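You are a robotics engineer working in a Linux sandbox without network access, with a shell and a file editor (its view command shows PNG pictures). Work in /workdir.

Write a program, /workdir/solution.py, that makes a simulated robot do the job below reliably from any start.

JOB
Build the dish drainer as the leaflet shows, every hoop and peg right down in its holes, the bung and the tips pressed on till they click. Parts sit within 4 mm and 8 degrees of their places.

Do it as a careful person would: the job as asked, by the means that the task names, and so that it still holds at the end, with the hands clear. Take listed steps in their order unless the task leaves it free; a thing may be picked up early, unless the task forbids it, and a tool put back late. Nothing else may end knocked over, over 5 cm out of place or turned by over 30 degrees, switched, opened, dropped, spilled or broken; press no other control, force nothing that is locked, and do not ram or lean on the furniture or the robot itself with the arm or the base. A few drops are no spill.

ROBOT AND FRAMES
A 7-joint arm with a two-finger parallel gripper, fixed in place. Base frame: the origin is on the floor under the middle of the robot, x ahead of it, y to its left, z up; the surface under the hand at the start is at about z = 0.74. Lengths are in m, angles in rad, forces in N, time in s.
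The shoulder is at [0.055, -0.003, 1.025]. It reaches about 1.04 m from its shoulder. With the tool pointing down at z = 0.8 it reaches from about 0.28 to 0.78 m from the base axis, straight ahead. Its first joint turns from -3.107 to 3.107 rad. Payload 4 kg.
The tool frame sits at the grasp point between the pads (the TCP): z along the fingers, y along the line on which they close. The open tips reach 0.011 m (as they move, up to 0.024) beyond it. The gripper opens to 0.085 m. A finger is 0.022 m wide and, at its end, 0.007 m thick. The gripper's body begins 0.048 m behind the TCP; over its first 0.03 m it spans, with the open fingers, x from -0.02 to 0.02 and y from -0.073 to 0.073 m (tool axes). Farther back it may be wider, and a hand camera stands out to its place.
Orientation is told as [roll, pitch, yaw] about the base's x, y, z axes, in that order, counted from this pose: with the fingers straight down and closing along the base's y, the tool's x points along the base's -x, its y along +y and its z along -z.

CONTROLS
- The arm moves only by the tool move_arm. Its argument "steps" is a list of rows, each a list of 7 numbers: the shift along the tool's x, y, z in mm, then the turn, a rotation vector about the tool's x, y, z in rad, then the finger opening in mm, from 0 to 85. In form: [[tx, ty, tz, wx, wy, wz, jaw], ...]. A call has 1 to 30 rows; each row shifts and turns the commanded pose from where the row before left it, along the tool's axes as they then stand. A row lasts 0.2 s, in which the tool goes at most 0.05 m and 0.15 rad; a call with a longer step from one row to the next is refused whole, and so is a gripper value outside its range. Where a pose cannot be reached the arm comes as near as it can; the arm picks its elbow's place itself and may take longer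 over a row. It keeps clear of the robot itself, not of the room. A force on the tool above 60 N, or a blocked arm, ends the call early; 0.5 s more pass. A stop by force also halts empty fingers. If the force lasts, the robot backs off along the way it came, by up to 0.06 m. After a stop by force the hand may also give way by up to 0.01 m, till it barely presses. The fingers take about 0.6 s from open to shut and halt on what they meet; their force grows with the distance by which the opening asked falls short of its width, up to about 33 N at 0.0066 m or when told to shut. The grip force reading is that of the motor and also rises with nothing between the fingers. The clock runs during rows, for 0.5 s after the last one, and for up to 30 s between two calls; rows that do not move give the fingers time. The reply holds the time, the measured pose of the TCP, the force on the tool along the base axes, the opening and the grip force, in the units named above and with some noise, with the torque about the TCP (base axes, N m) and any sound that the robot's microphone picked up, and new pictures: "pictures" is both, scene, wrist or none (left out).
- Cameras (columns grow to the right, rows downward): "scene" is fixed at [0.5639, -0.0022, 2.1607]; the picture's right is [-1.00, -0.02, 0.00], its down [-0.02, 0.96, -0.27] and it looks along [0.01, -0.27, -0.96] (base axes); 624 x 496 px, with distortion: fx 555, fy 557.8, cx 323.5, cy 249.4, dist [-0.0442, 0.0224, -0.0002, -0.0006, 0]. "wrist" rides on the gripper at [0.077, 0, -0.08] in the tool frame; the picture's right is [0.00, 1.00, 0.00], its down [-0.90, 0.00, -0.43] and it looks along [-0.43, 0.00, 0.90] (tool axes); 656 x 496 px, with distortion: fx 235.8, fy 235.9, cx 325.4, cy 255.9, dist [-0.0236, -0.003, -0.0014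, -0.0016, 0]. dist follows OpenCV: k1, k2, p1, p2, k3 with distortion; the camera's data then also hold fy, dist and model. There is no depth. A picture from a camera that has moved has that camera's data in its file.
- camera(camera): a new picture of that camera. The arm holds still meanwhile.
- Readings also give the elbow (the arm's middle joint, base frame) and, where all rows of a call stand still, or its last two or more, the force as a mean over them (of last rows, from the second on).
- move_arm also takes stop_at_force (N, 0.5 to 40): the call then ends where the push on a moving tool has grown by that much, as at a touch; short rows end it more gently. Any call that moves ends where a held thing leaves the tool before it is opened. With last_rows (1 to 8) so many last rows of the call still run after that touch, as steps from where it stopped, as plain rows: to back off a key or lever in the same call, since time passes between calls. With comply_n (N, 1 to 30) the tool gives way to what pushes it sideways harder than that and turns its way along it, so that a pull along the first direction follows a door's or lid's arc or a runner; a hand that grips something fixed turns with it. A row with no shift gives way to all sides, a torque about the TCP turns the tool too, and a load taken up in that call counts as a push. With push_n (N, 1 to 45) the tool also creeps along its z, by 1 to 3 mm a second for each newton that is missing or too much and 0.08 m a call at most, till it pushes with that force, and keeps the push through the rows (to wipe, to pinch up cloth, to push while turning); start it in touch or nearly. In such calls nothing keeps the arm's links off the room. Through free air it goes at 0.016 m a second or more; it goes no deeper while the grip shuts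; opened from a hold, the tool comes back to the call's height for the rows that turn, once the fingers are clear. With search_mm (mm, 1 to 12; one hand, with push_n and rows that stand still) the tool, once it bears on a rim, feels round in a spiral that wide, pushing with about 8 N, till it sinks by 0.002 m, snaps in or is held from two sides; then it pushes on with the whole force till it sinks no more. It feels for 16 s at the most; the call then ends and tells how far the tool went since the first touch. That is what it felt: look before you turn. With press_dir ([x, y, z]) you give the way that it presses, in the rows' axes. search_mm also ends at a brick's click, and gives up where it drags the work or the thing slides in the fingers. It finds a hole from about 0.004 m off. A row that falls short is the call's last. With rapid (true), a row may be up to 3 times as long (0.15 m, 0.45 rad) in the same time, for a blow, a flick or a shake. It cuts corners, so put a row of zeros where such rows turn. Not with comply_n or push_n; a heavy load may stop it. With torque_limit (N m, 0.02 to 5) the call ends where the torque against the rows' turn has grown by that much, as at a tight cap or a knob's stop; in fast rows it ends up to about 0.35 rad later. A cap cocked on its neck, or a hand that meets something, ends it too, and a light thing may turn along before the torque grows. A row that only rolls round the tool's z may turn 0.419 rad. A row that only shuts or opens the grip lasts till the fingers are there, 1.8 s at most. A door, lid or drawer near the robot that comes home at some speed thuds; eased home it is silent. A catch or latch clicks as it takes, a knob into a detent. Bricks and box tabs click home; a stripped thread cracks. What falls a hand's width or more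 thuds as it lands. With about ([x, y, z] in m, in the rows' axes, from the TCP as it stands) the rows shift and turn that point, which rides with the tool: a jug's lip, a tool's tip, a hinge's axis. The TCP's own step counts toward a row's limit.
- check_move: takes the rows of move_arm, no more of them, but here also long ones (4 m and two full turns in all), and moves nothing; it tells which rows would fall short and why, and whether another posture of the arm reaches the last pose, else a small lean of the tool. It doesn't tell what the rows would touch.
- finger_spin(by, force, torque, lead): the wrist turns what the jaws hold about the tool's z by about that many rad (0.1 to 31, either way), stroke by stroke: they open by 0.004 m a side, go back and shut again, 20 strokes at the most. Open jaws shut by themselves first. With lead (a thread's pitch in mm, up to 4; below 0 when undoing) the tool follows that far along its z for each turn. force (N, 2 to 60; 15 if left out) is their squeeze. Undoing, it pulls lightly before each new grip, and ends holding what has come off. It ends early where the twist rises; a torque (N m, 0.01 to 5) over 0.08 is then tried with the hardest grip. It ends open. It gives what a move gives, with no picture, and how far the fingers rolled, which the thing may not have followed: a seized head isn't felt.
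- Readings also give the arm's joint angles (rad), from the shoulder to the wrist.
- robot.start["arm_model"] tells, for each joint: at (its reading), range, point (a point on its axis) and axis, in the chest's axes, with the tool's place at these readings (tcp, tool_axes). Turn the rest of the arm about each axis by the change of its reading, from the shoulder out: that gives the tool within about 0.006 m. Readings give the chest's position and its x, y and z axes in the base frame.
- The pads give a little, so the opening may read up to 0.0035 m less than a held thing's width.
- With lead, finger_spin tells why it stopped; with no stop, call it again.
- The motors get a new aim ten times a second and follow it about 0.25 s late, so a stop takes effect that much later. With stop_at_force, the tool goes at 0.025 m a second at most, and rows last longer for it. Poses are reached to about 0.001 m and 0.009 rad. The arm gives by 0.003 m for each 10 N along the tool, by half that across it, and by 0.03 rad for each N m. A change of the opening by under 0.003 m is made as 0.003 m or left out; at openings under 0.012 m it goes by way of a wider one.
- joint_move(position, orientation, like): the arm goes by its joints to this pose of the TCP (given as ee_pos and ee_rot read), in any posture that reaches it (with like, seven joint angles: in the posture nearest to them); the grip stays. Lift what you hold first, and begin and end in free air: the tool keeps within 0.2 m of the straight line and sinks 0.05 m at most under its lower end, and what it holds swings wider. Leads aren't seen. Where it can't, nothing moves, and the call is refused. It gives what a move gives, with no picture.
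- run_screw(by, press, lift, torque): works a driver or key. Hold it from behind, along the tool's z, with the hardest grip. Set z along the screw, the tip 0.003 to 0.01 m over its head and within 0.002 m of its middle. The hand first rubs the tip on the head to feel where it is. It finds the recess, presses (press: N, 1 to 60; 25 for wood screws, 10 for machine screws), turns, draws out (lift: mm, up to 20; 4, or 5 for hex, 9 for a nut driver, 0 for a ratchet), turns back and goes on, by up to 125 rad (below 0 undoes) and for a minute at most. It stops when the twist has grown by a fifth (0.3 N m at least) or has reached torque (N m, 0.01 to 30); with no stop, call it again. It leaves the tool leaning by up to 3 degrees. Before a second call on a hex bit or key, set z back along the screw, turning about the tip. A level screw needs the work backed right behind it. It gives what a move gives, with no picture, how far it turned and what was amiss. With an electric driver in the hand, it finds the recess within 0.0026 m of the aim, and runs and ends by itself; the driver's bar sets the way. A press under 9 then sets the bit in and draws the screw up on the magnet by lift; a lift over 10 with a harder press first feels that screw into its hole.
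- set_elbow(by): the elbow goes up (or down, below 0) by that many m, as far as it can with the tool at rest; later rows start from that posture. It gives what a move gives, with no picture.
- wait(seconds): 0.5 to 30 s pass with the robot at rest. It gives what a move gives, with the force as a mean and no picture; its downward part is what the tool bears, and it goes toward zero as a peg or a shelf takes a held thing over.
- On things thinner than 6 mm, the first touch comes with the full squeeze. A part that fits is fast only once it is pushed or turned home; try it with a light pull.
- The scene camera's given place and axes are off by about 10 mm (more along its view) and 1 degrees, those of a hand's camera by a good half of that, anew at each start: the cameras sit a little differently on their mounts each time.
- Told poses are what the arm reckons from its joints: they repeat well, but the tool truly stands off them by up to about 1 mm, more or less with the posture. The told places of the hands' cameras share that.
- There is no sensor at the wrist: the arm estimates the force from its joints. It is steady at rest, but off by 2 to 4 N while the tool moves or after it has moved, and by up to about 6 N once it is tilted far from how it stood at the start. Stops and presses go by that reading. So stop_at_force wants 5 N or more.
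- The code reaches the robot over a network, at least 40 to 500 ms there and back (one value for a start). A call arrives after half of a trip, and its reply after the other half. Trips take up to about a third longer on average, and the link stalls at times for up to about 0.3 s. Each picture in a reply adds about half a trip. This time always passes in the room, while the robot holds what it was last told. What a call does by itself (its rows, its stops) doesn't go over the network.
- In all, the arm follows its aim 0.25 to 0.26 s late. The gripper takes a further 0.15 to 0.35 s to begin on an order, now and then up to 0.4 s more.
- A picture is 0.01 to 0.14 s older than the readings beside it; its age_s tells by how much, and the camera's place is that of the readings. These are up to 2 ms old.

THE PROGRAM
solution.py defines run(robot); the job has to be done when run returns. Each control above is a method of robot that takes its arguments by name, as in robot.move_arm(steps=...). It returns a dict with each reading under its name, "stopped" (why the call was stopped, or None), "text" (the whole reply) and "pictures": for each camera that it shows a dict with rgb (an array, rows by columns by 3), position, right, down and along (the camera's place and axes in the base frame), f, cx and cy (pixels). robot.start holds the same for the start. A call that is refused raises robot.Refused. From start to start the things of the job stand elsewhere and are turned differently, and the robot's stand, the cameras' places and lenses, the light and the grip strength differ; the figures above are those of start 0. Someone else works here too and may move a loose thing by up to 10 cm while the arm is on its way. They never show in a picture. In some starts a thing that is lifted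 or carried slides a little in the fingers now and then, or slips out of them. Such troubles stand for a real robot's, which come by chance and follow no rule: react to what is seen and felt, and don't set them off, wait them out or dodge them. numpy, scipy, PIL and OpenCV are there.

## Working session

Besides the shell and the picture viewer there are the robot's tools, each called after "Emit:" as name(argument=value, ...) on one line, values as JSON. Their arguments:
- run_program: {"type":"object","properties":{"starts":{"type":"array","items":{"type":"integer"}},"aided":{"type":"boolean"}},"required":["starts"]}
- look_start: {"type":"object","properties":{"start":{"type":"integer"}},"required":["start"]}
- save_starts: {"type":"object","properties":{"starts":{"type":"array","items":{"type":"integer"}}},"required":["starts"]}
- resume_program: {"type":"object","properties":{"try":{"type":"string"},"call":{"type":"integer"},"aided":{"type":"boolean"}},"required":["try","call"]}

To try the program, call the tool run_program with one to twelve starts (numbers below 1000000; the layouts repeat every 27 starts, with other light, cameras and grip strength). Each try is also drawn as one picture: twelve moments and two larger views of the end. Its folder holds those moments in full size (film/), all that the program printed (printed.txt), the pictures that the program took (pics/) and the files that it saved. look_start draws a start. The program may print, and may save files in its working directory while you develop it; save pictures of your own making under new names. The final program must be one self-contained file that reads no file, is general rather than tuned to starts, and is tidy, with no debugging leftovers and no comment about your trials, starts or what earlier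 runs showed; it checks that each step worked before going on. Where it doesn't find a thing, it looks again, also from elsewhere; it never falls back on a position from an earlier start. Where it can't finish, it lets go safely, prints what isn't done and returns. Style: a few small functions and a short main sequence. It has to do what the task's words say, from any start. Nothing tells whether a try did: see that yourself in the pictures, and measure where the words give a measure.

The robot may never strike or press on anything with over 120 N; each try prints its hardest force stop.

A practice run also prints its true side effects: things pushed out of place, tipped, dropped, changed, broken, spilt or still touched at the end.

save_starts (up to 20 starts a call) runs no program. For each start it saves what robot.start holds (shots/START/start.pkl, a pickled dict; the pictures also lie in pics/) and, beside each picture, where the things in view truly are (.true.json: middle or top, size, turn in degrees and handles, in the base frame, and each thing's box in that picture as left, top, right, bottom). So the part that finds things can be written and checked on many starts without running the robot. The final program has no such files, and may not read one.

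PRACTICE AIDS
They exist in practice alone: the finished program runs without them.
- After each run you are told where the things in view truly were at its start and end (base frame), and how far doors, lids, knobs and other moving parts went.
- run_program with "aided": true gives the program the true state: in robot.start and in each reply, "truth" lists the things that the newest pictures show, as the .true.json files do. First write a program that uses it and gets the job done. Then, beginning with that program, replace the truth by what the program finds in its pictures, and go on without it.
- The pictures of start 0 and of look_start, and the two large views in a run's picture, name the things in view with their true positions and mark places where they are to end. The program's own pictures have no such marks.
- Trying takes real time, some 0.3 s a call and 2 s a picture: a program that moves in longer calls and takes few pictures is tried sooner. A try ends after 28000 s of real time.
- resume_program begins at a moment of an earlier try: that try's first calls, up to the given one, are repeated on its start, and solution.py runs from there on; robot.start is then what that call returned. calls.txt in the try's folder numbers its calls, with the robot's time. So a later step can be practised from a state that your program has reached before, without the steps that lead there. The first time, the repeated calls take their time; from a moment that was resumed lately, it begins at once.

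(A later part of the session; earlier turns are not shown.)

```bash
cd /workdir && cat src/p3_camera.py src/p4_fit.py
```

```text
# ---------------------------------------------------------------- pictures

class View:
    """A picture with its camera; `mount` corrects the camera's told pose and `white` its colours."""

    def __init__(self, picture, tool=None, opening=85, mount=np.eye(4), white=180):
        self.rgb = (picture['rgb'] / white).astype(np.float32)
        self.told = shift(*np.multiply(picture['position'], 1000) if tool is None else apply(tool, CAMERA_PLACE))
        self.told[:3, :3] = np.transpose([picture['right'], picture['down'], picture['along']])
        self.focal = np.array([picture['f'], picture.get('fy', picture['f'])])
        self.centre = np.array([picture['cx'], picture['cy']])
        self.dist = np.array(picture.get('dist', np.zeros(5)), float)
        self.tool, self.opening = tool, opening
        self.mount(mount)

    def mount(self, correction):
        self.pose = self.told @ correction
        self.inverse = inv(self.pose)

    def seen_from(self, tool):
        """The same camera with the hand at another pose."""
        other = copy.copy(self)
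        other.told, other.tool = tool @ inv(self.tool) @ self.pose, tool
        other.mount(np.eye(4))
        return other

    def project(self, points):
        local = apply(self.inverse, points)
        depth = np.maximum(local[..., 2], 1)
        x, y = np.clip(local[..., 0] / depth, -2, 2), np.clip(local[..., 1] / depth, -2, 2)
        k1, k2, p1, p2, k3 = self.dist
        r = x * x + y * y
        bulge = 1 + np.polyval([k3, k2, k1, 0], np.minimum(r, 3.5))
        bent = (x * bulge + 2 * p1 * x * y + p2 * (r + 2 * x * x), y * bulge + p1 * (r + 2 * y * y) + 2 * p2 * x * y)
        return np.stack(bent, -1) * self.focal + self.centre

    def on_level(self, pixels, height):
        """Where the rays through the pixels meet a level plane."""
        unit = ((np.asarray(pixels, float) - self.centre) / self.focal).reshape(-1, 1, 2)
        flat = cv2.undistortPoints(unit, np.eye(3), self.dist).reshape(-1, 2)
        rays = np.c_[flat, np.ones(len(flat))] @ self.pose[:3, :3].T
        return self.pose[:3, 3] + rays * (height - self.pose[2, 3]) / np.minimum(rays[:, 2:], -1e-3)


def sample(image, pixels):
    pixels = np.asarray(pixels, np.float32)
    return cv2.remap(image, pixels[..., 0], pixels[..., 1], cv2.INTER_LINEAR)


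def hole_points(tray):
    return apply(tray, HOLES * (1, 1, 0))


def spot_tray(view):
    """The tray's rough pose from the pattern of its holes, or None."""
    grey = cv2.GaussianBlur(view.rgb.mean(2), (0, 0), 0.7)
    ground = cv2.morphologyEx(grey, cv2.MORPH_CLOSE, np.ones((13, 13), np.uint8))
    _, _, stats, centres = cv2.connectedComponentsWithStats((grey < 0.82 * ground).astype(np.uint8))
    small = (stats[:, 4] >= 3) & (stats[:, 2:4].max(1) < 22) & (stats[:, 4] > 0.45 * stats[:, 2] * stats[:, 3])
    if small.sum() < 12:
        return None
    spots = view.on_level(centres[small], TRAY_HEIGHT)[:, :2] @ (1, 1j)
    model = HOLES[:, :2] @ (1, 1j)
    best = (11, None)
    for a, b in ((3, 8), (9, 14), (4, 13), (7, 18), (10, 17), (1, 16)):
        lengths = np.abs(spots[:, None] - spots) / abs(model[b] - model[a])
        for i, j in np.argwhere(np.abs(lengths - 1) < 0.05):
            placed = spots[i] + (model - model[a]) * (spots[j] - spots[i]) / (model[b] - model[a])
            hits = (np.abs(placed[:, None] - spots).min(1) < 3.5).sum()
            if hits > best[0]:
                best = (hits, placed)
    if best[1] is None:
        return None
    spin = np.angle(np.vdot(model - model.mean(), best[1] - best[1].mean()))
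    origin = best[1].mean() - model.mean() * np.exp(1j * spin)
    return pose((origin.real, origin.imag, TRAY_HEIGHT), (0, 0, spin))


def hole_centre(view, guess, diameter):
    """The middle of an empty hole near `guess`, or None where it is not in plain view."""
    grid = np.stack([*np.meshgrid(*[np.linspace(-1.2, 1.2, 61)] * 2), np.zeros((61, 61))], -1)
    radius, basis = norm(grid, axis=-1), grid + (0, 0, 1)
    for limit in (1.0, 0.85, 0.7, 0.7):
        patch = sample(view.rgb, view.project(guess + grid * diameter)).mean(2) + 0.01
        ring = (radius > limit) & (radius < limit + 0.2)
        shade = patch / np.maximum(basis @ np.linalg.lstsq(basis[ring], patch[ring], rcond=None)[0], 0.01)
        weight = np.clip((0.96 - shade) / 0.1, 0, 1) * (radius < limit)
        if weight.sum() < 150:
            return None
        guess = guess + diameter * np.tensordot(weight, grid, 2) / weight.sum()
    size = 2 * np.sqrt(weight.sum() / np.pi) * 0.04
    return guess if shade[ring].std() < 0.04 and 0.85 < size < 1.15 else None


def seen_holes(view, tray):
    """The numbers and the measured places of the holes in view."""
    found = [(i, hole_centre(view, point, HOLES[i, 2])) for i, point in enumerate(hole_points(tray))]
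    found = [(i, point) for i, point in found if point is not None]
    return [i for i, _ in found], np.array([point for _, point in found]).reshape(-1, 3)


def adjust(views, tray):
    """The camera's mount and the tray's pose that fit the holes seen from several sides, or None."""
    def unpack(x):
        """The unknowns: the mount, the tray and, for each view, how far the arm stood off its reading."""
        mount = pose(x[:3], x[3:6] / 200)
        for view, error in zip(views, x[10:].reshape(-1, 3)):
            view.mount(mount @ shift(*error))
        return mount, tray @ pose(x[6:9], (0, 0, x[9] / 200))

    def errors(x):
        holes = hole_points(unpack(x)[1])
        misses = [view.project(holes[numbers]) - pixels for view, numbers, pixels in sightings]
        return np.r_[np.concatenate(misses).ravel(), x[:10] / 40, x[8] / 2, x[10:] / 2]

    x = np.zeros(10 + 3 * len(views))
    for _ in range(4):
        found = [(view, *seen_holes(view, unpack(x)[1])) for view in views]
        sightings = [(view, numbers, view.project(points)) for view, numbers, points in found]
        x = least_squares(errors, x, loss='soft_l1', f_scale=0.5).x
    if sum(len(numbers) >= 6 for _, numbers, _ in sightings) < 4 or np.median(np.abs(errors(x))) > 0.6:
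        return None
    return unpack(x)

# ---------------------------------------------------------------- finding parts in pictures

def hidden(view, points, solids):
    """Which points lie outside the picture or behind the hand or a solid; a solid is (frame, boxes)."""
    pixels = view.project(points)
    unseen = ((pixels < 4) | (pixels > np.array(view.rgb.shape[1::-1]) - 5)).any(1)
    for frame, boxes in solids + [(view.tool, hand_boxes(view.opening)[:11])]:
        eye, ends = apply(inv(frame), view.pose[:3, 3]), apply(inv(frame), points)
        rays = ends - eye + 1e-9
        low, high = (boxes[:, 0, None] - eye) / rays, (boxes[:, 1, None] - eye) / rays
        enter, leave = np.minimum(low, high).max(-1), np.maximum(low, high).min(-1)
        unseen |= ((enter < leave) & (leave > 0) & (enter < 1 - 2 / norm(rays, axis=1))).any(0)
    return unseen


def outline(view, kind, placed, solids):
    """Visible points on a part's outline (in its own frame) and their outward normals in the picture."""
    points, normals, hulls = [], [], []
    for piece in kind.pieces:
        pixels = view.project(apply(placed, piece))
        ring = cv2.convexHull(pixels.astype(np.float32), returnPoints=False)[:, 0]
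        ring = np.r_[ring, ring[0]]
        sides = np.diff(pixels[ring], axis=0)
        lengths = norm(sides, axis=1) + 1e-9
        run, outward = np.r_[0, np.cumsum(lengths)], sides[:, ::-1] * (1, -1) / lengths[:, None]
        marks = np.arange(0.01, run[-1], max(2, run[-1] / 120))
        points.append(np.transpose([np.interp(marks, run, axis) for axis in piece[ring].T]))
        normals.append(outward[np.searchsorted(run, marks) - 1])
        hulls.append((outward, (outward * pixels[ring[:-1]]).sum(1)))
    points, normals = np.vstack(points), np.vstack(normals)
    beyond = view.project(apply(placed, points)) + normals
    covered = np.any([(beyond @ outward.T < offsets).all(1) for outward, offsets in hulls], axis=0)
    keep = ~covered & ~hidden(view, apply(placed, points), solids)
    return points[keep], normals[keep]


def nearest_edges(view, pixels, normals, paint, reach):
    """For each pixel, how far out along its normal the part's edge lies, and how clear it is (0 to 1)."""
    steps = np.arange(-reach - 2.5, reach + 2.51, 0.5)
    colours = sample(view.rgb, pixels[:, None] + steps[:, None] * normals[:, None])
    change = (colours[:, 3:-6] - colours[:, 6:-3]) / (colours.mean((1, 2))[:, None, None] + 0.1)
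    if paint:
        painted = paint[0](*colours.transpose(2, 0, 1))
        contrast = np.maximum(change @ paint[1], 0) * np.clip(2 * (painted[:, :-9] - painted[:, 9:]), 0, 1)
    else:
        contrast = norm(change, axis=-1) / 1.7
    steps = steps[:-9] + 2.25
    peak = (contrast * np.exp(-0.5 * (steps / reach) ** 2))[:, 1:-1].argmax(1) + 1
    before, top, after = (contrast[np.arange(len(peak)), peak + k] for k in (-1, 0, 1))
    nudge = np.clip(0.5 * (after - before) / np.maximum(2 * top - before - after, 1e-6), -1, 1)
    return steps[peak] + nudge * 0.5, np.clip(top / 0.08 - 0.3, 0, 1)


def fit(kind, prior, pivot, spread, views, solids, reaches=(6, 4, 2.5, 2), carried=False):
    """Fits a part's outline to the edges in the views. Returns its pose and the share of the outline found.

    The part may leave `prior` by about `spread` (three mm, three degrees) along the axes of `pivot`.
    If it is `carried`, these poses are in the tool's frame.
    """
    def placed(x, view=None):
        own = pivot @ pose(x[:3], rad(x[3:])) @ inv(pivot) @ prior
        return view.tool @ own if carried and view else own

    x, spread, support = np.zeros(6), np.array(spread, float), 0
    for reach in reaches:
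        normal, pull, found, total = np.diag(1 / spread ** 2), -x / spread ** 2, 0, 0
        for view in views:
            points, normals = outline(view, kind, placed(x, view), solids)
            if len(points) < 6:
                continue
            pixels = view.project(apply(placed(x, view), points))
            offsets, clear = nearest_edges(view, pixels, normals, kind.paint, reach)
            moved = [view.project(apply(placed(x + 0.1 * axis, view), points)) for axis in np.eye(6)]
            slopes = ((np.array(moved) - pixels) * normals).sum(-1) / 0.1
            weights = clear / (1 + (3 * offsets / reach) ** 2) * min(1, 25 / len(points)) / 0.4 ** 2
            normal, pull = normal + slopes * weights @ slopes.T, pull + slopes * weights @ offsets
            found, total = found + (clear * np.exp(-0.5 * (offsets / 0.8) ** 2)).sum(), total + len(points)
        x, support = x + np.linalg.solve(normal, pull), found / max(total, 25)
    return placed(x), support


def ground(tray, points):
    """The height of the table, the board or the tray under the points."""
    flat = apply(inv(tray), points)[..., None, :2]
    over = ((flat > FIXTURES[:3, 0, :2]) & (flat < FIXTURES[:3, 1, :2])).all(-1)
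    return tray[2, 3] + np.where(over, FIXTURES[:3, 1, 2], TABLE).max(-1)


def fit_resting(kind, prior, views, solids, reaches=(6, 4, 2.5, 2), freedom=8):
    """Fits a part that rests on something: it may shift and spin, and rock a little."""
    pivot = pose(apply(prior, kind.middle), (0, 0, np.arctan2(-prior[0, 1], prior[1, 1])))
    rock = lean(prior) / 20 if lying(prior) else 1
    return fit(kind, prior, pivot, (freedom, freedom, 1.5, 1, rock, 2 * freedom), views, solids, reaches)


def mouth_seen(placed, views):
    """1 if a tip's dark hole shows where this pose has it, -1 if it does not, 0 if no view faces it."""
    rings = apply(placed, [lathe((radius, 0), (radius, 0)) for radius in (2, 7)])
    votes = []
    for view in views:
        ray = placed[:3, 3] - view.pose[:3, 3]
        if ray @ placed[:3, 2] > 0.5 * norm(ray):
            hole, rim = np.median(sample(view.rgb, view.project(rings))[..., 1], axis=1)
            votes.append(np.clip((0.85 - hole / (rim + 0.01)) / 0.12, -1, 1))
    return np.mean(votes or [0])


def identify(kind, point, views, tray, solids):
    """How a part lies near `point`: the best of all its resting poses, and the share of its outline found."""
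    def merit(guess):
        lowest = apply(guess[0], kind.points)[:, 2].min()
        return guess[1] - abs(lowest - floor) / 25 + (0.2 * mouth_seen(guess[0], views) if kind is TIP else 0)

    floor, guesses = ground(tray, point), []
    for rest in kind.rests:
        for spin in kind.headings(rest, 30):
            guess = shift(*point[:2], floor) @ turn(z=spin) @ rest
            guesses.append(fit_resting(kind, guess, views, solids, (12, 8, 5, 3), 15))
    guesses.sort(key=merit, reverse=True)
    return max((fit_resting(kind, guess, views, solids, (3, 2, 2, 2)) for guess, _ in guesses[:5]), key=merit)


def likely_places(kind, views, tray, solids):
    """Where the views agree on a patch of the part's colour and size, the likeliest first."""
    grid = apply(tray, np.stack(np.meshgrid(np.arange(-500, 580, 4), np.arange(-248, 260, 4), 0), -1)[:, :, 0])
    grid[..., 2] = ground(tray, grid) + kind.middle[2]
    painted = np.array([kind.paint[0](*sample(view.rgb, view.project(grid)).transpose(2, 0, 1)) for view in views])
    likely = (painted > 0.3).sum(0) >= min(2, len(views))
    shown = np.array([~hidden(view, grid[likely], solids) for view in views])
    score = np.zeros(likely.shape, np.float32)
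    score[likely] = (painted[:, likely] * shown).sum(0) / (shown.sum(0) + 0.3)
    radius = np.ptp(kind.points, axis=0).min() / 2 / 4
    score = cv2.GaussianBlur(score ** 2, (0, 0), 0.7 * radius)
    peaks = np.argwhere((score > 0.12) & (score == cv2.dilate(score, np.ones((int(3 * radius),) * 2))))
    return [grid[tuple(peak)] for peak in sorted(peaks, key=lambda peak: -score[tuple(peak)])]
```

```bash
cd /workdir && cat src/p5_hand.py src/p6_plan.py
```

```text
# ---------------------------------------------------------------- the arm

SHOULDER = np.array([55, -3, 1025])
UPPER_ARM, FOREARM, WRIST = 421, 314, 310
NEAREST, FARTHEST = 285, 716


def wrist_offset(tool):
    return tool[:3, 3] - WRIST * tool[:3, 2] - SHOULDER


def wrist_joints(tool, roll=2.6):
    """The last two joint angles with the elbow up, or None out of comfortable reach."""
    offset = wrist_offset(tool)
    distance, out = norm(offset), norm(offset[:2])
    if not NEAREST <= distance <= FARTHEST or out < 150:
        return None
    dip = np.arccos((distance ** 2 + FOREARM ** 2 - UPPER_ARM ** 2) / (2 * distance * FOREARM))
    slope = np.arctan2(offset[2], out) - dip
    forearm, under = np.array([(*offset[:2] / out * np.cos(angle), np.sin(angle))
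                               for angle in (slope, slope - np.pi / 2)]) @ tool[:3, :3]
    bend, twist = np.arccos(np.clip(forearm[2], -1, 1)), np.arctan2(-forearm[1], forearm[0])
    return (bend, twist) if 0.25 < bend < 1.95 and abs(twist) < roll and under[2] > -0.3 * np.sin(bend) else None


def within_reach(tool):
    """The pose, moved level towards or away from the shoulder as far as the arm needs."""
    offset = wrist_offset(tool)
    low, high = np.sqrt(np.maximum(np.array([NEAREST + 2, FARTHEST - 2]) ** 2 - offset[2] ** 2, 160 ** 2))
    out = norm(offset[:2])
    return shift(*offset[:2] * (np.clip(out, low, high) / out - 1)) @ tool


def heading_and_tilt(tool):
    """Splits an attitude into a turn about the upright and a tilt (a level rotation vector)."""
    axis = np.cross((0, 0, -1), tool[:3, 2])
    tilt = axis / max(norm(axis), 1e-9) * rad(lean(tool @ TOOL_DOWN))
    return rotvec(pose(rotvec=-tilt) @ tool @ TOOL_DOWN)[2], tilt


def glide(start, goal, step=30, long_way=False):
    """Poses in a straight line from start to goal, each within one row of the last."""
    (h0, t0), (h1, t1) = heading_and_tilt(start), heading_and_tilt(goal)
    spin = (h1 - h0 + np.pi) % (2 * np.pi) - np.pi
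    spin -= long_way * np.sign(spin) * 2 * np.pi
    line = goal[:3, 3] - start[:3, 3]
    count = int(max(norm(line) / step, (abs(spin) + norm(t1 - t0)) / 0.13)) + 1
    return [pose(start[:3, 3] + s * line, t0 + s * (t1 - t0)) @ pose(rotvec=(0, 0, h0 + s * spin)) @ TOOL_DOWN
            for s in np.arange(1, count + 1) / count]


class Hand:
    """The arm and gripper. `aim` follows the commanded pose, `pose` is the measured one."""

    def __init__(self, robot):
        self.robot, self.jaw, self.mount, self.white, self.heard = robot, 85, np.eye(4), 180, ''
        self.read(robot.start)
        self.aim, self.view = self.pose, View(robot.start['pictures']['wrist'], self.pose)

    def read(self, reply):
        self.reply, self.width = reply, reply['gripper_width'] * 1000
        self.heard += reply.get('heard', '')
        attitude = Rotation.from_euler('xyz', reply['ee_rot']).as_rotvec()
        self.pose = pose(np.multiply(reply['ee_pos'], 1000), attitude) @ TOOL_DOWN

    def follow(self, poses, jaws=None, **options):
        """Goes through the poses; returns why the arm stopped early, or None."""
        jaws = jaws or [self.jaw] * len(poses)
        self.jaw = jaws[-1]
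        for first in range(0, len(poses), 30):
            chain = [self.aim] + poses[first:first + 30]
            steps = [inv(a) @ b for a, b in zip(chain, chain[1:])]
            rows = [[*map(float, step[:3, 3]), *map(float, rotvec(step)), float(jaw)]
                    for step, jaw in zip(steps, jaws[first:])]
            self.read(self.robot.move_arm(steps=rows, **options))
            self.track(chain[-1])
            if self.reply['stopped']:
                return self.reply['stopped']
        return None

    def track(self, asked):
        """Estimates the commanded pose, round which the arm hunts a little."""
        miss = inv(asked) @ self.pose
        gain = 1 if norm(miss[:3, 3]) > 1.3 else 0.2
        self.aim = asked @ pose(miss[:3, 3] * gain, rotvec(miss) * gain)

    def move(self, goal, step=30, **options):
        return self.follow(glide(self.aim, goal, step), **options)

    def press(self, force, inward=0, **options):
        """Pushes down with that force, then eases off. A slant `inward` makes up for the arm's outward give."""
        out = (self.pose[:3, 3] - SHOULDER) * (1, 1, 0)
        down = (-(inward * out / norm(out) + (0, 0, 1)) @ self.aim[:3, :3]).tolist()
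        self.follow([self.aim] * 10, push_n=force, press_dir=down, **options)
        self.follow([self.aim] * 7, push_n=1, press_dir=down)

    def open_to(self, opening):
        self.jaw = min(opening, 85)
        self.follow([self.aim])

    def look(self):
        self.read(self.robot.wait(seconds=0.5))
        picture = self.robot.camera(camera='wrist')['pictures']['wrist']
        self.view = View(picture, self.pose, self.width, self.mount, self.white)
        return self.view

    def unwind(self):
        """Rolls the last joint to the middle of its range."""
        roll = self.reply['joint angles'][6]
        self.follow([self.aim @ pose(rotvec=(0, 0, angle)) for angle in between(0, roll, 0.13)])

    def raise_elbow(self):
        if abs(self.reply['joint angles'][2]) > 0.6:
            self.read(self.robot.set_elbow(by=0.15))
            self.track(self.aim)


# ---------------------------------------------------------------- planning

def top_edges(low, high):
    ring = [(low[0], low[1]), (high[0], low[1]), (high[0], high[1]), (low[0], high[1]), (low[0], low[1])]
    return np.vstack([between((*a, high[2]), (*b, high[2]), 4) for a, b in zip(ring, ring[1:])])


EDGES = np.vstack([top_edges(*box) for box in FIXTURES[2:-1]] + [apply(LEAFLET[0], block(*LEAFLET[1][0], 14))])
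STAND_OFF, MARGIN, UNFIT = 32, 12, -999


class Room:
    """Everything that the hand and the part `moved` have to keep clear of."""

    def __init__(self, tray, parts, moved=None):
        self.to_tray = inv(tray)
        others = [part.points() for part in parts if part is not moved and part.pose is not None]
        points = np.vstack([apply(tray, EDGES)] + others)
        points = points[np.unique(np.round(points / 2), axis=0, return_index=True)[1]]
        self.points = np.vstack([points.T, np.ones(len(points))])
        self.solids = FIXTURES.copy()
        if any(part.kind is CUP and part.pose is None for part in parts):
            self.solids[0, 1, 2] = BOARD + CUP.points[:, 2].max()

    def gap(self, frame, boxes):
        """The clearance of boxes given in `frame`."""
        least = min(box_gap(self.solids, apply(self.to_tray @ frame, corners(boxes))), 15)
        if least < 0:
            return least
        local = inv(frame)[:3] @ self.points
        near = ((local > boxes[:, 0].min(0)[:, None] - 15) & (local < boxes[:, 1].max(0)[:, None] + 15)).all(0)
        return min(least, box_gap(boxes, local[:, near].T))

    def access(self, tool, opening, lift):
        """The hand's clearance at a pose, backing off from it and lifting from it."""
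        way = [tool @ shift(z=1), tool @ shift(z=-12), tool @ shift(z=-STAND_OFF), shift(z=lift) @ tool]
        if any(wrist_joints(step) is None for step in way):
            return UNFIT
        boxes, least = hand_boxes(opening), 15
        for step in way:
            least = min(least, self.gap(step, boxes))
            if least < 0:
                break
        return least

    def route(self, start, goal, openings, held=None):
        """The lowest clear way: the poses up, and those across and down.

        The jaws change from the first opening to the second on top. `held` is a part's kind and its pose in the tool.
        """
        first, second = map(hand_boxes, openings)
        both = np.vstack([first, second])

        def gap(tools, boxes):
            for tool in tools:
                yield min(self.gap(tool, boxes), self.gap(tool @ held[1], held[0].boxes) if held else 15)

        def clear(tools, boxes, end=None):
            need = min([MARGIN, *gap([end] if end is not None else [], boxes)]) - 1
            return all(found >= need for found in gap(tools, boxes))

        for height, long_way in itertools.product(np.arange(min(start[2, 3], goal[2, 3]), 1120, 15), (False, True)):
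            up, over = (within_reach(shift(z=max(0, height - end[2, 3])) @ end) for end in (start, goal))
            across = [up] + [within_reach(step) for step in glide(up, over, long_way=long_way)] + [over]
            if (all(wrist_joints(step, 2.8) for step in across) and clear(across, both)
                    and clear(glide(start, up, 12), first, start) and clear(glide(over, goal, 12), second, goal)):
                return glide(start, up), across + [over] * 3 * (abs(openings[0] - openings[1]) > 3) + glide(over, goal)
        raise Trouble('there is no clear way')


def strain(tool):
    """How awkward a pose is for the arm."""
    stretch = max(0, norm(wrist_offset(tool)) - 685)
    return (180 - lean(tool)) / 25 + abs(wrist_joints(tool)[1]) / 3 + stretch / 25


class Station:
    """A place where a part rests. `onward` scores the way from there to its seat."""

    def __init__(self, room, kind, placed):
        self.room, self.kind, self.onward, self.rated = room, kind, 0, {}
        self.likes = [placed @ spin for spin in kind.spins]

    def rate(self, grip):
        """How well a grip suits: (score, the part's pose, the opening round it)."""
        if grip not in self.rated:
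            tools = [(like, like @ grip.tool) for like in self.likes]
            ways = [(strain(tool), like, tool) for like, tool in tools
                    if tool[2, 2] < -0.53 and not (lying(like) and abs(tool[2, 1]) > 0.33) and wrist_joints(tool)]
            best = (UNFIT, None, None)
            for (effort, like, tool), slack in itertools.product(sorted(ways, key=lambda way: way[0]), (14, 8)):
                opening = min(grip.width + slack, 85)
                if best[0] < 3 + slack / 10 - effort:
                    gap = self.room.access(tool, opening, max(45, self.kind.entry + 12))
                    score = min(gap, 1 + gap / 2, 3) + slack / 10 - effort
                    best = (score, like, opening) if gap > 0.3 and score > best[0] else best
            self.rated[grip] = best
        return self.rated[grip]

    def best_carry(self, goals):
        """The best way from here to one of the goals: (score, grip, goal)."""
        best = (UNFIT / 2, None, None)
        for grip in self.kind.grips:
            goal = max(goals, key=lambda goal: goal.rate(grip)[0] + goal.onward)
            score = goal.rate(grip)[0] + goal.onward - grip.cost
            if score + 4.4 > best[0] and score + self.rate(grip)[0] > best[0]:
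                best = (score + self.rate(grip)[0], grip, goal)
        return best
```

```bash
cd /workdir && cat src/p7_bench.py
```

```text
# ---------------------------------------------------------------- looking round

SURVEYS = [[(300, -130), (30, -160), (270, 50), (470, -110)], [(-250, -160), (-300, 40), (0, 20), (470, 100)]]


class Bench:
    """The hand, the tray and the parts as they were last seen."""

    def __init__(self, robot):
        self.hand, self.tray, self.slide, self.parts = Hand(robot), None, np.eye(4), leaflet_steps()

    def room(self, moved=None):
        return Room(self.tray, self.parts, moved)

    def solids(self, sought=None):
        """What can hide the part `sought`."""
        return ([(self.tray, FIXTURES[2:]), (self.tray @ LEAFLET[0], LEAFLET[1])]
                + [(part.pose, part.kind.boxes) for part in self.parts if part is not sought and part.pose is not None])

    def travel(self, goal, part=None, held=None, opening=None):
        """Takes the hand, and the part that it holds at the pose `held`, to the goal by a clear way."""
        hand = self.hand
        hand.raise_elbow()
        width, jaw = (hand.width, hand.jaw) if opening is None else (opening, opening)
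        rise, rest = self.room(part).route(hand.aim, goal, (hand.width, width), part and (part.kind, held))
        stopped = hand.follow(rise + rest, [hand.jaw] * len(rise) + [jaw] * len(rest))
        if stopped or norm(hand.pose[:3, 3] - goal[:3, 3]) > 5:
            raise Trouble(stopped or 'the arm fell short')

    def viewpoints(self, points, count, distances, sought=None, pitches=(-20, 0, 20)):
        """Clear poses of the hand that show the points from well separated sides."""
        room, solids, camera = self.room(), self.solids(sought), copy.copy(self.hand.view)
        camera.opening = 85
        eye, target, options, chosen = inv(camera.tool) @ camera.pose, points.mean(0), [], []
        for heading, pitch, distance in itertools.product(range(0, 360, 30), pitches, distances):
            attitude = turn(z=heading) @ TOOL_DOWN @ turn(y=pitch)
            tool = within_reach(shift(*target - apply(attitude @ eye, (0, 0, distance))) @ attitude)
            if wrist_joints(tool) and room.gap(tool, hand_boxes(85)) > MARGIN:
                shown = 1 - hidden(camera.seen_from(tool), points, solids).mean()
                ray = target - apply(tool, eye[:3, 3])
                options.append((3 * shown - norm(ray) / 250 - strain(tool) / 4, ray / norm(ray), tool))
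        if not options:
            raise Trouble('there is no place to look from')
        for _ in range(count):
            chosen.append(max(options, key=lambda option: option[0] + min(
                [1.5 * norm(option[1] - other[1]) for other in chosen], default=0)))
        tools = sorted((tool for _, _, tool in chosen), key=lambda tool: wrist_joints(tool)[1])
        return tools if self.hand.reply['joint angles'][6] < 0 else tools[::-1]

    def look_from(self, tools):
        views = []
        for tool in tools:
            self.travel(tool, opening=85)
            views.append(self.hand.look())
        return views

    def glimpses(self):
        """The first pictures, then more from a sweep high over the table."""
        hand = self.hand
        yield hand.view
        yield View(hand.robot.start['pictures']['scene'])
        for azimuth in (-45, -70, -20, 10, 40):
            hand.move(turn(z=azimuth) @ shift(460, 0, 1040) @ turn(z=180) @ TOOL_DOWN)
            yield hand.look()

    def find_tray(self):
        """Measures the tray's pose, and on it the camera's mount and its white."""
        self.hand.unwind()
        for view in self.glimpses():
            self.tray = spot_tray(view)
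            if self.tray is None:
                continue
            self.place_racked()
            views = self.look_from(self.viewpoints(hole_points(self.tray), 7, (210, 260), pitches=(-25, -5, 15)))
            found = adjust(views, next((tray for tray in map(spot_tray, views) if tray is not None), self.tray))
            if found:
                self.hand.mount, self.tray = found
                plain = apply(self.tray, block((-150, -60, 0), (40, 0, 0), 10))[None]
                self.hand.white *= np.median([sample(view.rgb, view.project(plain))[0] for view in views], (0, 1))
                self.place_racked()
                return
        raise Trouble('the tray is not to be seen')

    def place_racked(self):
        for part in self.parts:
            if part.rack is not None:
                part.pose = self.tray @ part.rack

    def survey(self):
        """Finds out roughly where the loose parts are."""
        loose = [part for part in self.parts if part.rack is None and not part.done]
        views = []
        for targets in SURVEYS:
            for x, y in targets:
                patch = apply(self.tray, block((x - 70, y - 60, 0), (x + 70, y + 60, 0), 20))
                views += self.look_from(self.viewpoints(patch, 1, (280,), pitches=(-20, -10)))
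            for part in loose:
                part.pose = None
            for part in sorted(loose, key=lambda part: -part.kind.middle[2]):
                self.spot(part, views, 0.25)
            if all(part.pose is not None for part in loose):
                return

    def spot(self, part, views, least, near=None):
        """Takes the likeliest match in the views for the part's pose, if `least` of its outline is found."""
        solids = self.solids(part)
        taken = [other.pose[:3, 3] for other in self.parts
                 if other is not part and other.kind is part.kind and other.pose is not None]
        places = [place for place in likely_places(part.kind, views, self.tray, solids)
                  if all(norm((place - other)[:2]) > 17 for other in taken)]
        if near is not None:
            places.sort(key=lambda place: norm(place - near))
        for place in places[:3]:
            placed, support = identify(part.kind, place, views, self.tray, solids)
            if support > least:
                part.pose = placed
                return True
        return False

    def locate(self, part):
        """Measures a loose part's pose from close by, searching anew if it is not where it was."""
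        for _ in range(3):
            if part.pose is not None:
                size = 2 * part.kind.middle[2]
                views = self.look_from(self.viewpoints(part.points()[::7], 3, (115 + size, 150 + size, 200 + size), part))
                if self.spot(part, views, 0.5, apply(part.pose, part.kind.middle)):
                    return views
            self.survey()
        raise Trouble('it is not to be seen')
```

```bash
cd /workdir && cat src/p8_handle.py src/p9_run.py
```

```text
# ---------------------------------------------------------------- handling

FREE_SPOTS = [(x, -170, BOARD) for x in range(-180, 400, 60)] + [(-70, -30, 0), (20, -40, 0)]
DROP = 2


def seat_of(bench, part):
    """Where the part belongs: upright, under the mouth of its base as that was last seen."""
    if part.base is None:
        return bench.slide @ bench.tray @ part.seat
    mouth = part.base.pose @ part.seat @ shift(z=part.kind.entry)
    return pose(mouth[:3, 3] - (0, 0, part.kind.entry), (0, 0, np.arctan2(mouth[1, 0], mouth[0, 0])))


def resting_places(room, tray, part):
    """Poses, not used before, in which the part could be let go just over a free spot."""
    kind = part.kind
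    places = [tray @ shift(*spot) @ turn(z=spin) @ shift(z=DROP) @ rest
              for spot in FREE_SPOTS for rest in kind.rests[:2] for spin in kind.headings(rest, 45)]
    return [place for place in places if box_gap(kind.boxes, (inv(place) @ room.points).T) > MARGIN
            and not any(np.allclose(place, used) for used in part.set_downs)]


def plan(bench, part):
    """The first carry of the shortest way to the seat: (grip, its start, its goal, whether that is the seat)."""
    room, kind = bench.room(part), part.kind
    here, seat = Station(room, kind, part.pose), Station(room, kind, seat_of(bench, part))
    goals, stages = [seat], [Station(room, kind, place) for place in resting_places(room, bench.tray, part)]
    while goals:
        _, grip, goal = here.best_carry(goals)
        if grip:
            return grip, here, goal, goal is seat
        for stage in stages:
            stage.onward = Station(room, kind, shift(z=-DROP - 0.5) @ stage.likes[0]).best_carry(goals)[0]
        goals = sorted((stage for stage in stages if stage.onward > UNFIT / 2), key=lambda stage: -stage.onward)[:12]
        stages = [stage for stage in stages if stage not in goals]
    raise Trouble('there is no way to grip it')


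def refit(bench, part, view, spread=(2, 2, 0.3, 0.5, 0.5, 1)):
    """Corrects a resting part's pose from one picture; returns the share of its outline found."""
    pivot = shift(*apply(part.pose, part.kind.middle))
    part.pose, support = fit(part.kind, part.pose, pivot, spread, [view], bench.solids(part), (5, 3, 2, 2))
    return support


def sight_seat(bench, part, view):
    """The seat as it is seen from the present posture. If the tray has slid, all that stands in it follows."""
    if part.base is not None:
        refit(bench, part.base, view)
        return seat_of(bench, part)
    tray, seat = bench.slide @ bench.tray, seat_of(bench, part)
    numbers, points = seen_holes(view, tray)
    weights = np.exp(-(norm(points - seat[:3, 3], axis=1) / 80) ** 2)
    error = shift(*weights @ (points - hole_points(tray)[numbers]) / (weights.sum() + 0.2))
    log('seat error', error[:2, 3], len(numbers), round(weights.sum(), 1))
    if norm(error[:3, 3]) > 2.5:
        bench.slide = error @ bench.slide
        for other in bench.parts:
            other.pose = error @ other.pose if other.done else other.pose
    return error @ seat


class Carry:
    """A part on its way, from the grip to the release. `held` is its pose in the tool's frame."""

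    def __init__(self, bench, part, grip):
        self.bench, self.hand, self.part, self.grip, self.held = bench, bench.hand, part, grip, None

    def take(self, start):
        """Grips the part and lifts it clear."""
        hand, part, grip = self.hand, self.part, self.grip
        _, part.pose, opening = start.rate(grip)
        self.bench.travel(part.pose @ grip.tool @ shift(z=-STAND_OFF), opening=opening)
        if refit(self.bench, part, hand.look()) < 0.25:
            raise Trouble('it is no longer there')
        tool = part.pose @ grip.tool
        hand.move(tool @ shift(z=-STAND_OFF))
        if hand.move(tool, 4, stop_at_force=9):
            raise Trouble('the fingers met something')
        x, _, z = (inv(hand.pose) @ tool)[:3, 3]
        hand.open_to(0)
        if not self.holds():
            raise Trouble('the fingers missed it')
        self.held = shift(x, 0, z) @ inv(grip.tool)
        if hand.move(shift(z=self.lift()) @ hand.aim, 4, stop_at_force=15):
            raise Trouble('it did not come up')

    def lift(self):
        return 25 if self.part.rack is None else 50

    def holds(self):
        return -5 < self.hand.width - self.grip.width < 3

    def bring(self, placed):
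        """Carries the part to that pose and measures how it sits in the hand; returns the picture."""
        self.bench.travel(placed @ inv(self.held), self.part, self.held)
        view, solids = self.hand.look(), self.bench.solids(self.part)
        firm, slid = (fit(self.part.kind, self.held, shift(*self.grip.spot), spread, [view], solids, reaches, True)
                      for spread, reaches in (((0.5, 0.3, 0.3, 1, 1, 0.5), (4, 3, 2, 2)),
                                              ((2, 0.3, 3, 2, 6, 0.5), (12, 8, 5, 3, 2, 2))))
        self.held, support = slid if slid[1] > firm[1] + 0.2 else firm
        if support < 0.2:
            raise Trouble('it does not sit right in the hand')
        return view

    def beside(self, placed):
        """A clear pose next to `placed`, in which the part does not hide its seat."""
        room, tool = self.bench.room(self.part), placed @ inv(self.held)
        for side in (22, -22):
            aside = shift(*side * tool[:3, 1] * (1, 1, 0)) @ tool
            if wrist_joints(aside) and min(room.gap(aside, hand_boxes(self.hand.width)),
                                           room.gap(aside @ self.held, self.part.kind.boxes)) > 4:
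                return aside @ self.held
        return placed

    def height(self, goal):
        return (self.hand.pose @ self.held)[2, 3] - goal[2, 3]

    def put_in(self, goal):
        """Lowers the part into its seat, as far as it goes without a click, looking again if it does not enter."""
        bench, hand, part, kind = self.bench, self.hand, self.part, self.part.kind
        hover, entered = shift(z=kind.entry + 12), min(kind.entry - 2.5, 10)
        spin = inv(seat_of(bench, part)) @ goal
        for _ in range(3):
            goal = sight_seat(bench, part, self.bring(self.beside(hover @ goal))) @ spin
            hand.move(hover @ goal @ inv(self.held), 10)
            hand.move(shift(z=kind.snap - 7) @ goal @ inv(self.held), 3, stop_at_force=8)
            log('touch', desc(inv(goal) @ hand.pose @ self.held, np.eye(4)))
            if self.holds() and self.height(goal) > kind.snap + 2:
                hand.press(10)
                log('pressed', desc(inv(goal) @ hand.pose @ self.held, np.eye(4)))
            if self.holds() and self.height(goal) > entered:
                hand.press(10, search_mm=3)
                log('searched', desc(inv(goal) @ hand.pose @ self.held, np.eye(4)))
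            if not self.holds():
                raise Trouble('it slipped out')
            if self.height(goal) < entered:
                if kind is BUNG and lean(self.held) > 145:
                    hand.press(24, inward=0.2)
                    log('pushed', desc(inv(goal) @ hand.pose @ self.held, np.eye(4)))
                return self.release(shift(z=kind.snap * ('snap' not in hand.heard)) @ seat_of(bench, part) @ spin)
            hand.move(shift(z=-self.height(goal)) @ hover @ hand.aim, 4, stop_at_force=15)
        raise Trouble('it does not go in')

    def set_down(self, goal):
        self.bring(shift(z=12) @ goal)
        self.lower(goal)

    def lower(self, goal):
        self.hand.move(shift(z=3) @ goal @ inv(self.held), 4, stop_at_force=8)
        self.hand.move(shift(z=-6) @ goal @ inv(self.held), 1, stop_at_force=5)
        self.release(self.hand.pose @ self.held)

    def release(self, placed):
        self.part.pose, self.held = placed, None
        if self.hand.jaw == 0:
            self.hand.open_to(max(self.hand.width, self.grip.width) + 8)
        self.hand.move(self.hand.aim @ shift(z=-STAND_OFF), 8, stop_at_force=15)

    def break_off(self):
        """Puts the part back if it is still held, and draws the open hand away."""
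        if self.held is not None and self.holds():
            self.bench.travel(shift(z=self.lift()) @ self.part.pose @ inv(self.held), self.part, self.held)
            self.lower(self.part.pose)
        else:
            self.release(self.part.pose)


def carry_on(bench, part):
    """Takes the part one carry nearer to its seat; returns whether it is in it."""
    grip, start, goal, seats = plan(bench, part)
    carry = Carry(bench, part, grip)
    try:
        carry.take(start)
        part.set_downs.append(goal.likes[0])
        (carry.put_in if seats else carry.set_down)(goal.rate(grip)[1])
    except Trouble:
        carry.break_off()
        raise
    return seats


def check_seated(bench, part):
    seat = part.pose
    support = refit(bench, part, bench.hand.look(), (2, 2, 1, 2, 2, 2))
    log('placed', desc(inv(seat) @ part.pose, np.eye(4)), support)
    if support < 0.3:
        raise Trouble('it is not seen in its seat')
    part.pose = seat


def click_home(bench, part):
    """Presses the part down with the shut fingertips until it clicks."""
    hand, seat = bench.hand, Station(bench.room(part), part.kind, part.pose)
    pusher = max(part.kind.pushers, key=lambda grip: seat.rate(grip)[0])
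    if seat.rate(pusher)[0] == UNFIT:
        raise Trouble('there is no way to press it')
    tool = seat.rate(pusher)[1] @ pusher.tool
    bench.travel(shift(z=15) @ tool, opening=0)
    hand.move(shift(z=-10) @ tool, 3, stop_at_force=8)
    log('pusher touch', desc(inv(part.pose) @ hand.pose @ inv(tool) @ part.pose, np.eye(4)))
    for force in (27, 38):
        if 'snap' not in hand.heard:
            hand.press(force, inward=0.2)
            log('pushed', desc(inv(part.pose) @ hand.pose @ inv(tool) @ part.pose, np.eye(4)))
    hand.move(shift(z=15) @ tool, 8)
    part.pose = shift(z=-part.kind.snap * ('snap' in hand.heard)) @ part.pose


def assemble(bench, part):
    """Gets one part into its seat, finding it anew after each set-down or mishap."""
    mishaps = 0
    for _ in range(12):
        try:
            bench.hand.heard = ''
            if part.rack is None:
                bench.locate(part)
            if not carry_on(bench, part):
                continue
            check_seated(bench, part)
            if part.kind is TIP and 'snap' not in bench.hand.heard:
                click_home(bench, part)
            if not part.kind.snap or 'snap' in bench.hand.heard:
                part.done = True
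                return
        except Trouble as trouble:
            log('MISHAP', trouble)
            mishaps += 1
            if mishaps > 2:
                raise
    raise Trouble('it does not come to its seat')


def inspect(bench):
    """Looks over the drainer from above, and takes back `done` from parts that are not in their seats."""
    views = bench.look_from(bench.viewpoints(apply(bench.tray, HOLES * (1, 1, 4)), 3, (280, 330), pitches=(-25, -10)))
    for part in bench.parts:
        pivot = shift(*apply(part.pose, part.kind.middle))
        seen, support = fit(part.kind, part.pose, pivot, (2, 2, 2, 2, 2, 2), views, bench.solids(part))
        log('inspect', part.kind.name, desc(inv(part.pose) @ seen, np.eye(4)), round(support, 2))


def run(robot):
    bench = Bench(robot)
    try:
        bench.find_tray()
        bench.survey()
        for part in bench.parts:
            assemble(bench, part)
        inspect(bench)
    except (Trouble, robot.Refused) as trouble:
        print('Stopped:', trouble)
    missing = [part.kind.name for part in bench.parts if not part.done]
    print('Not done: ' + ', '.join(missing) if missing else 'The drainer is built.')
```

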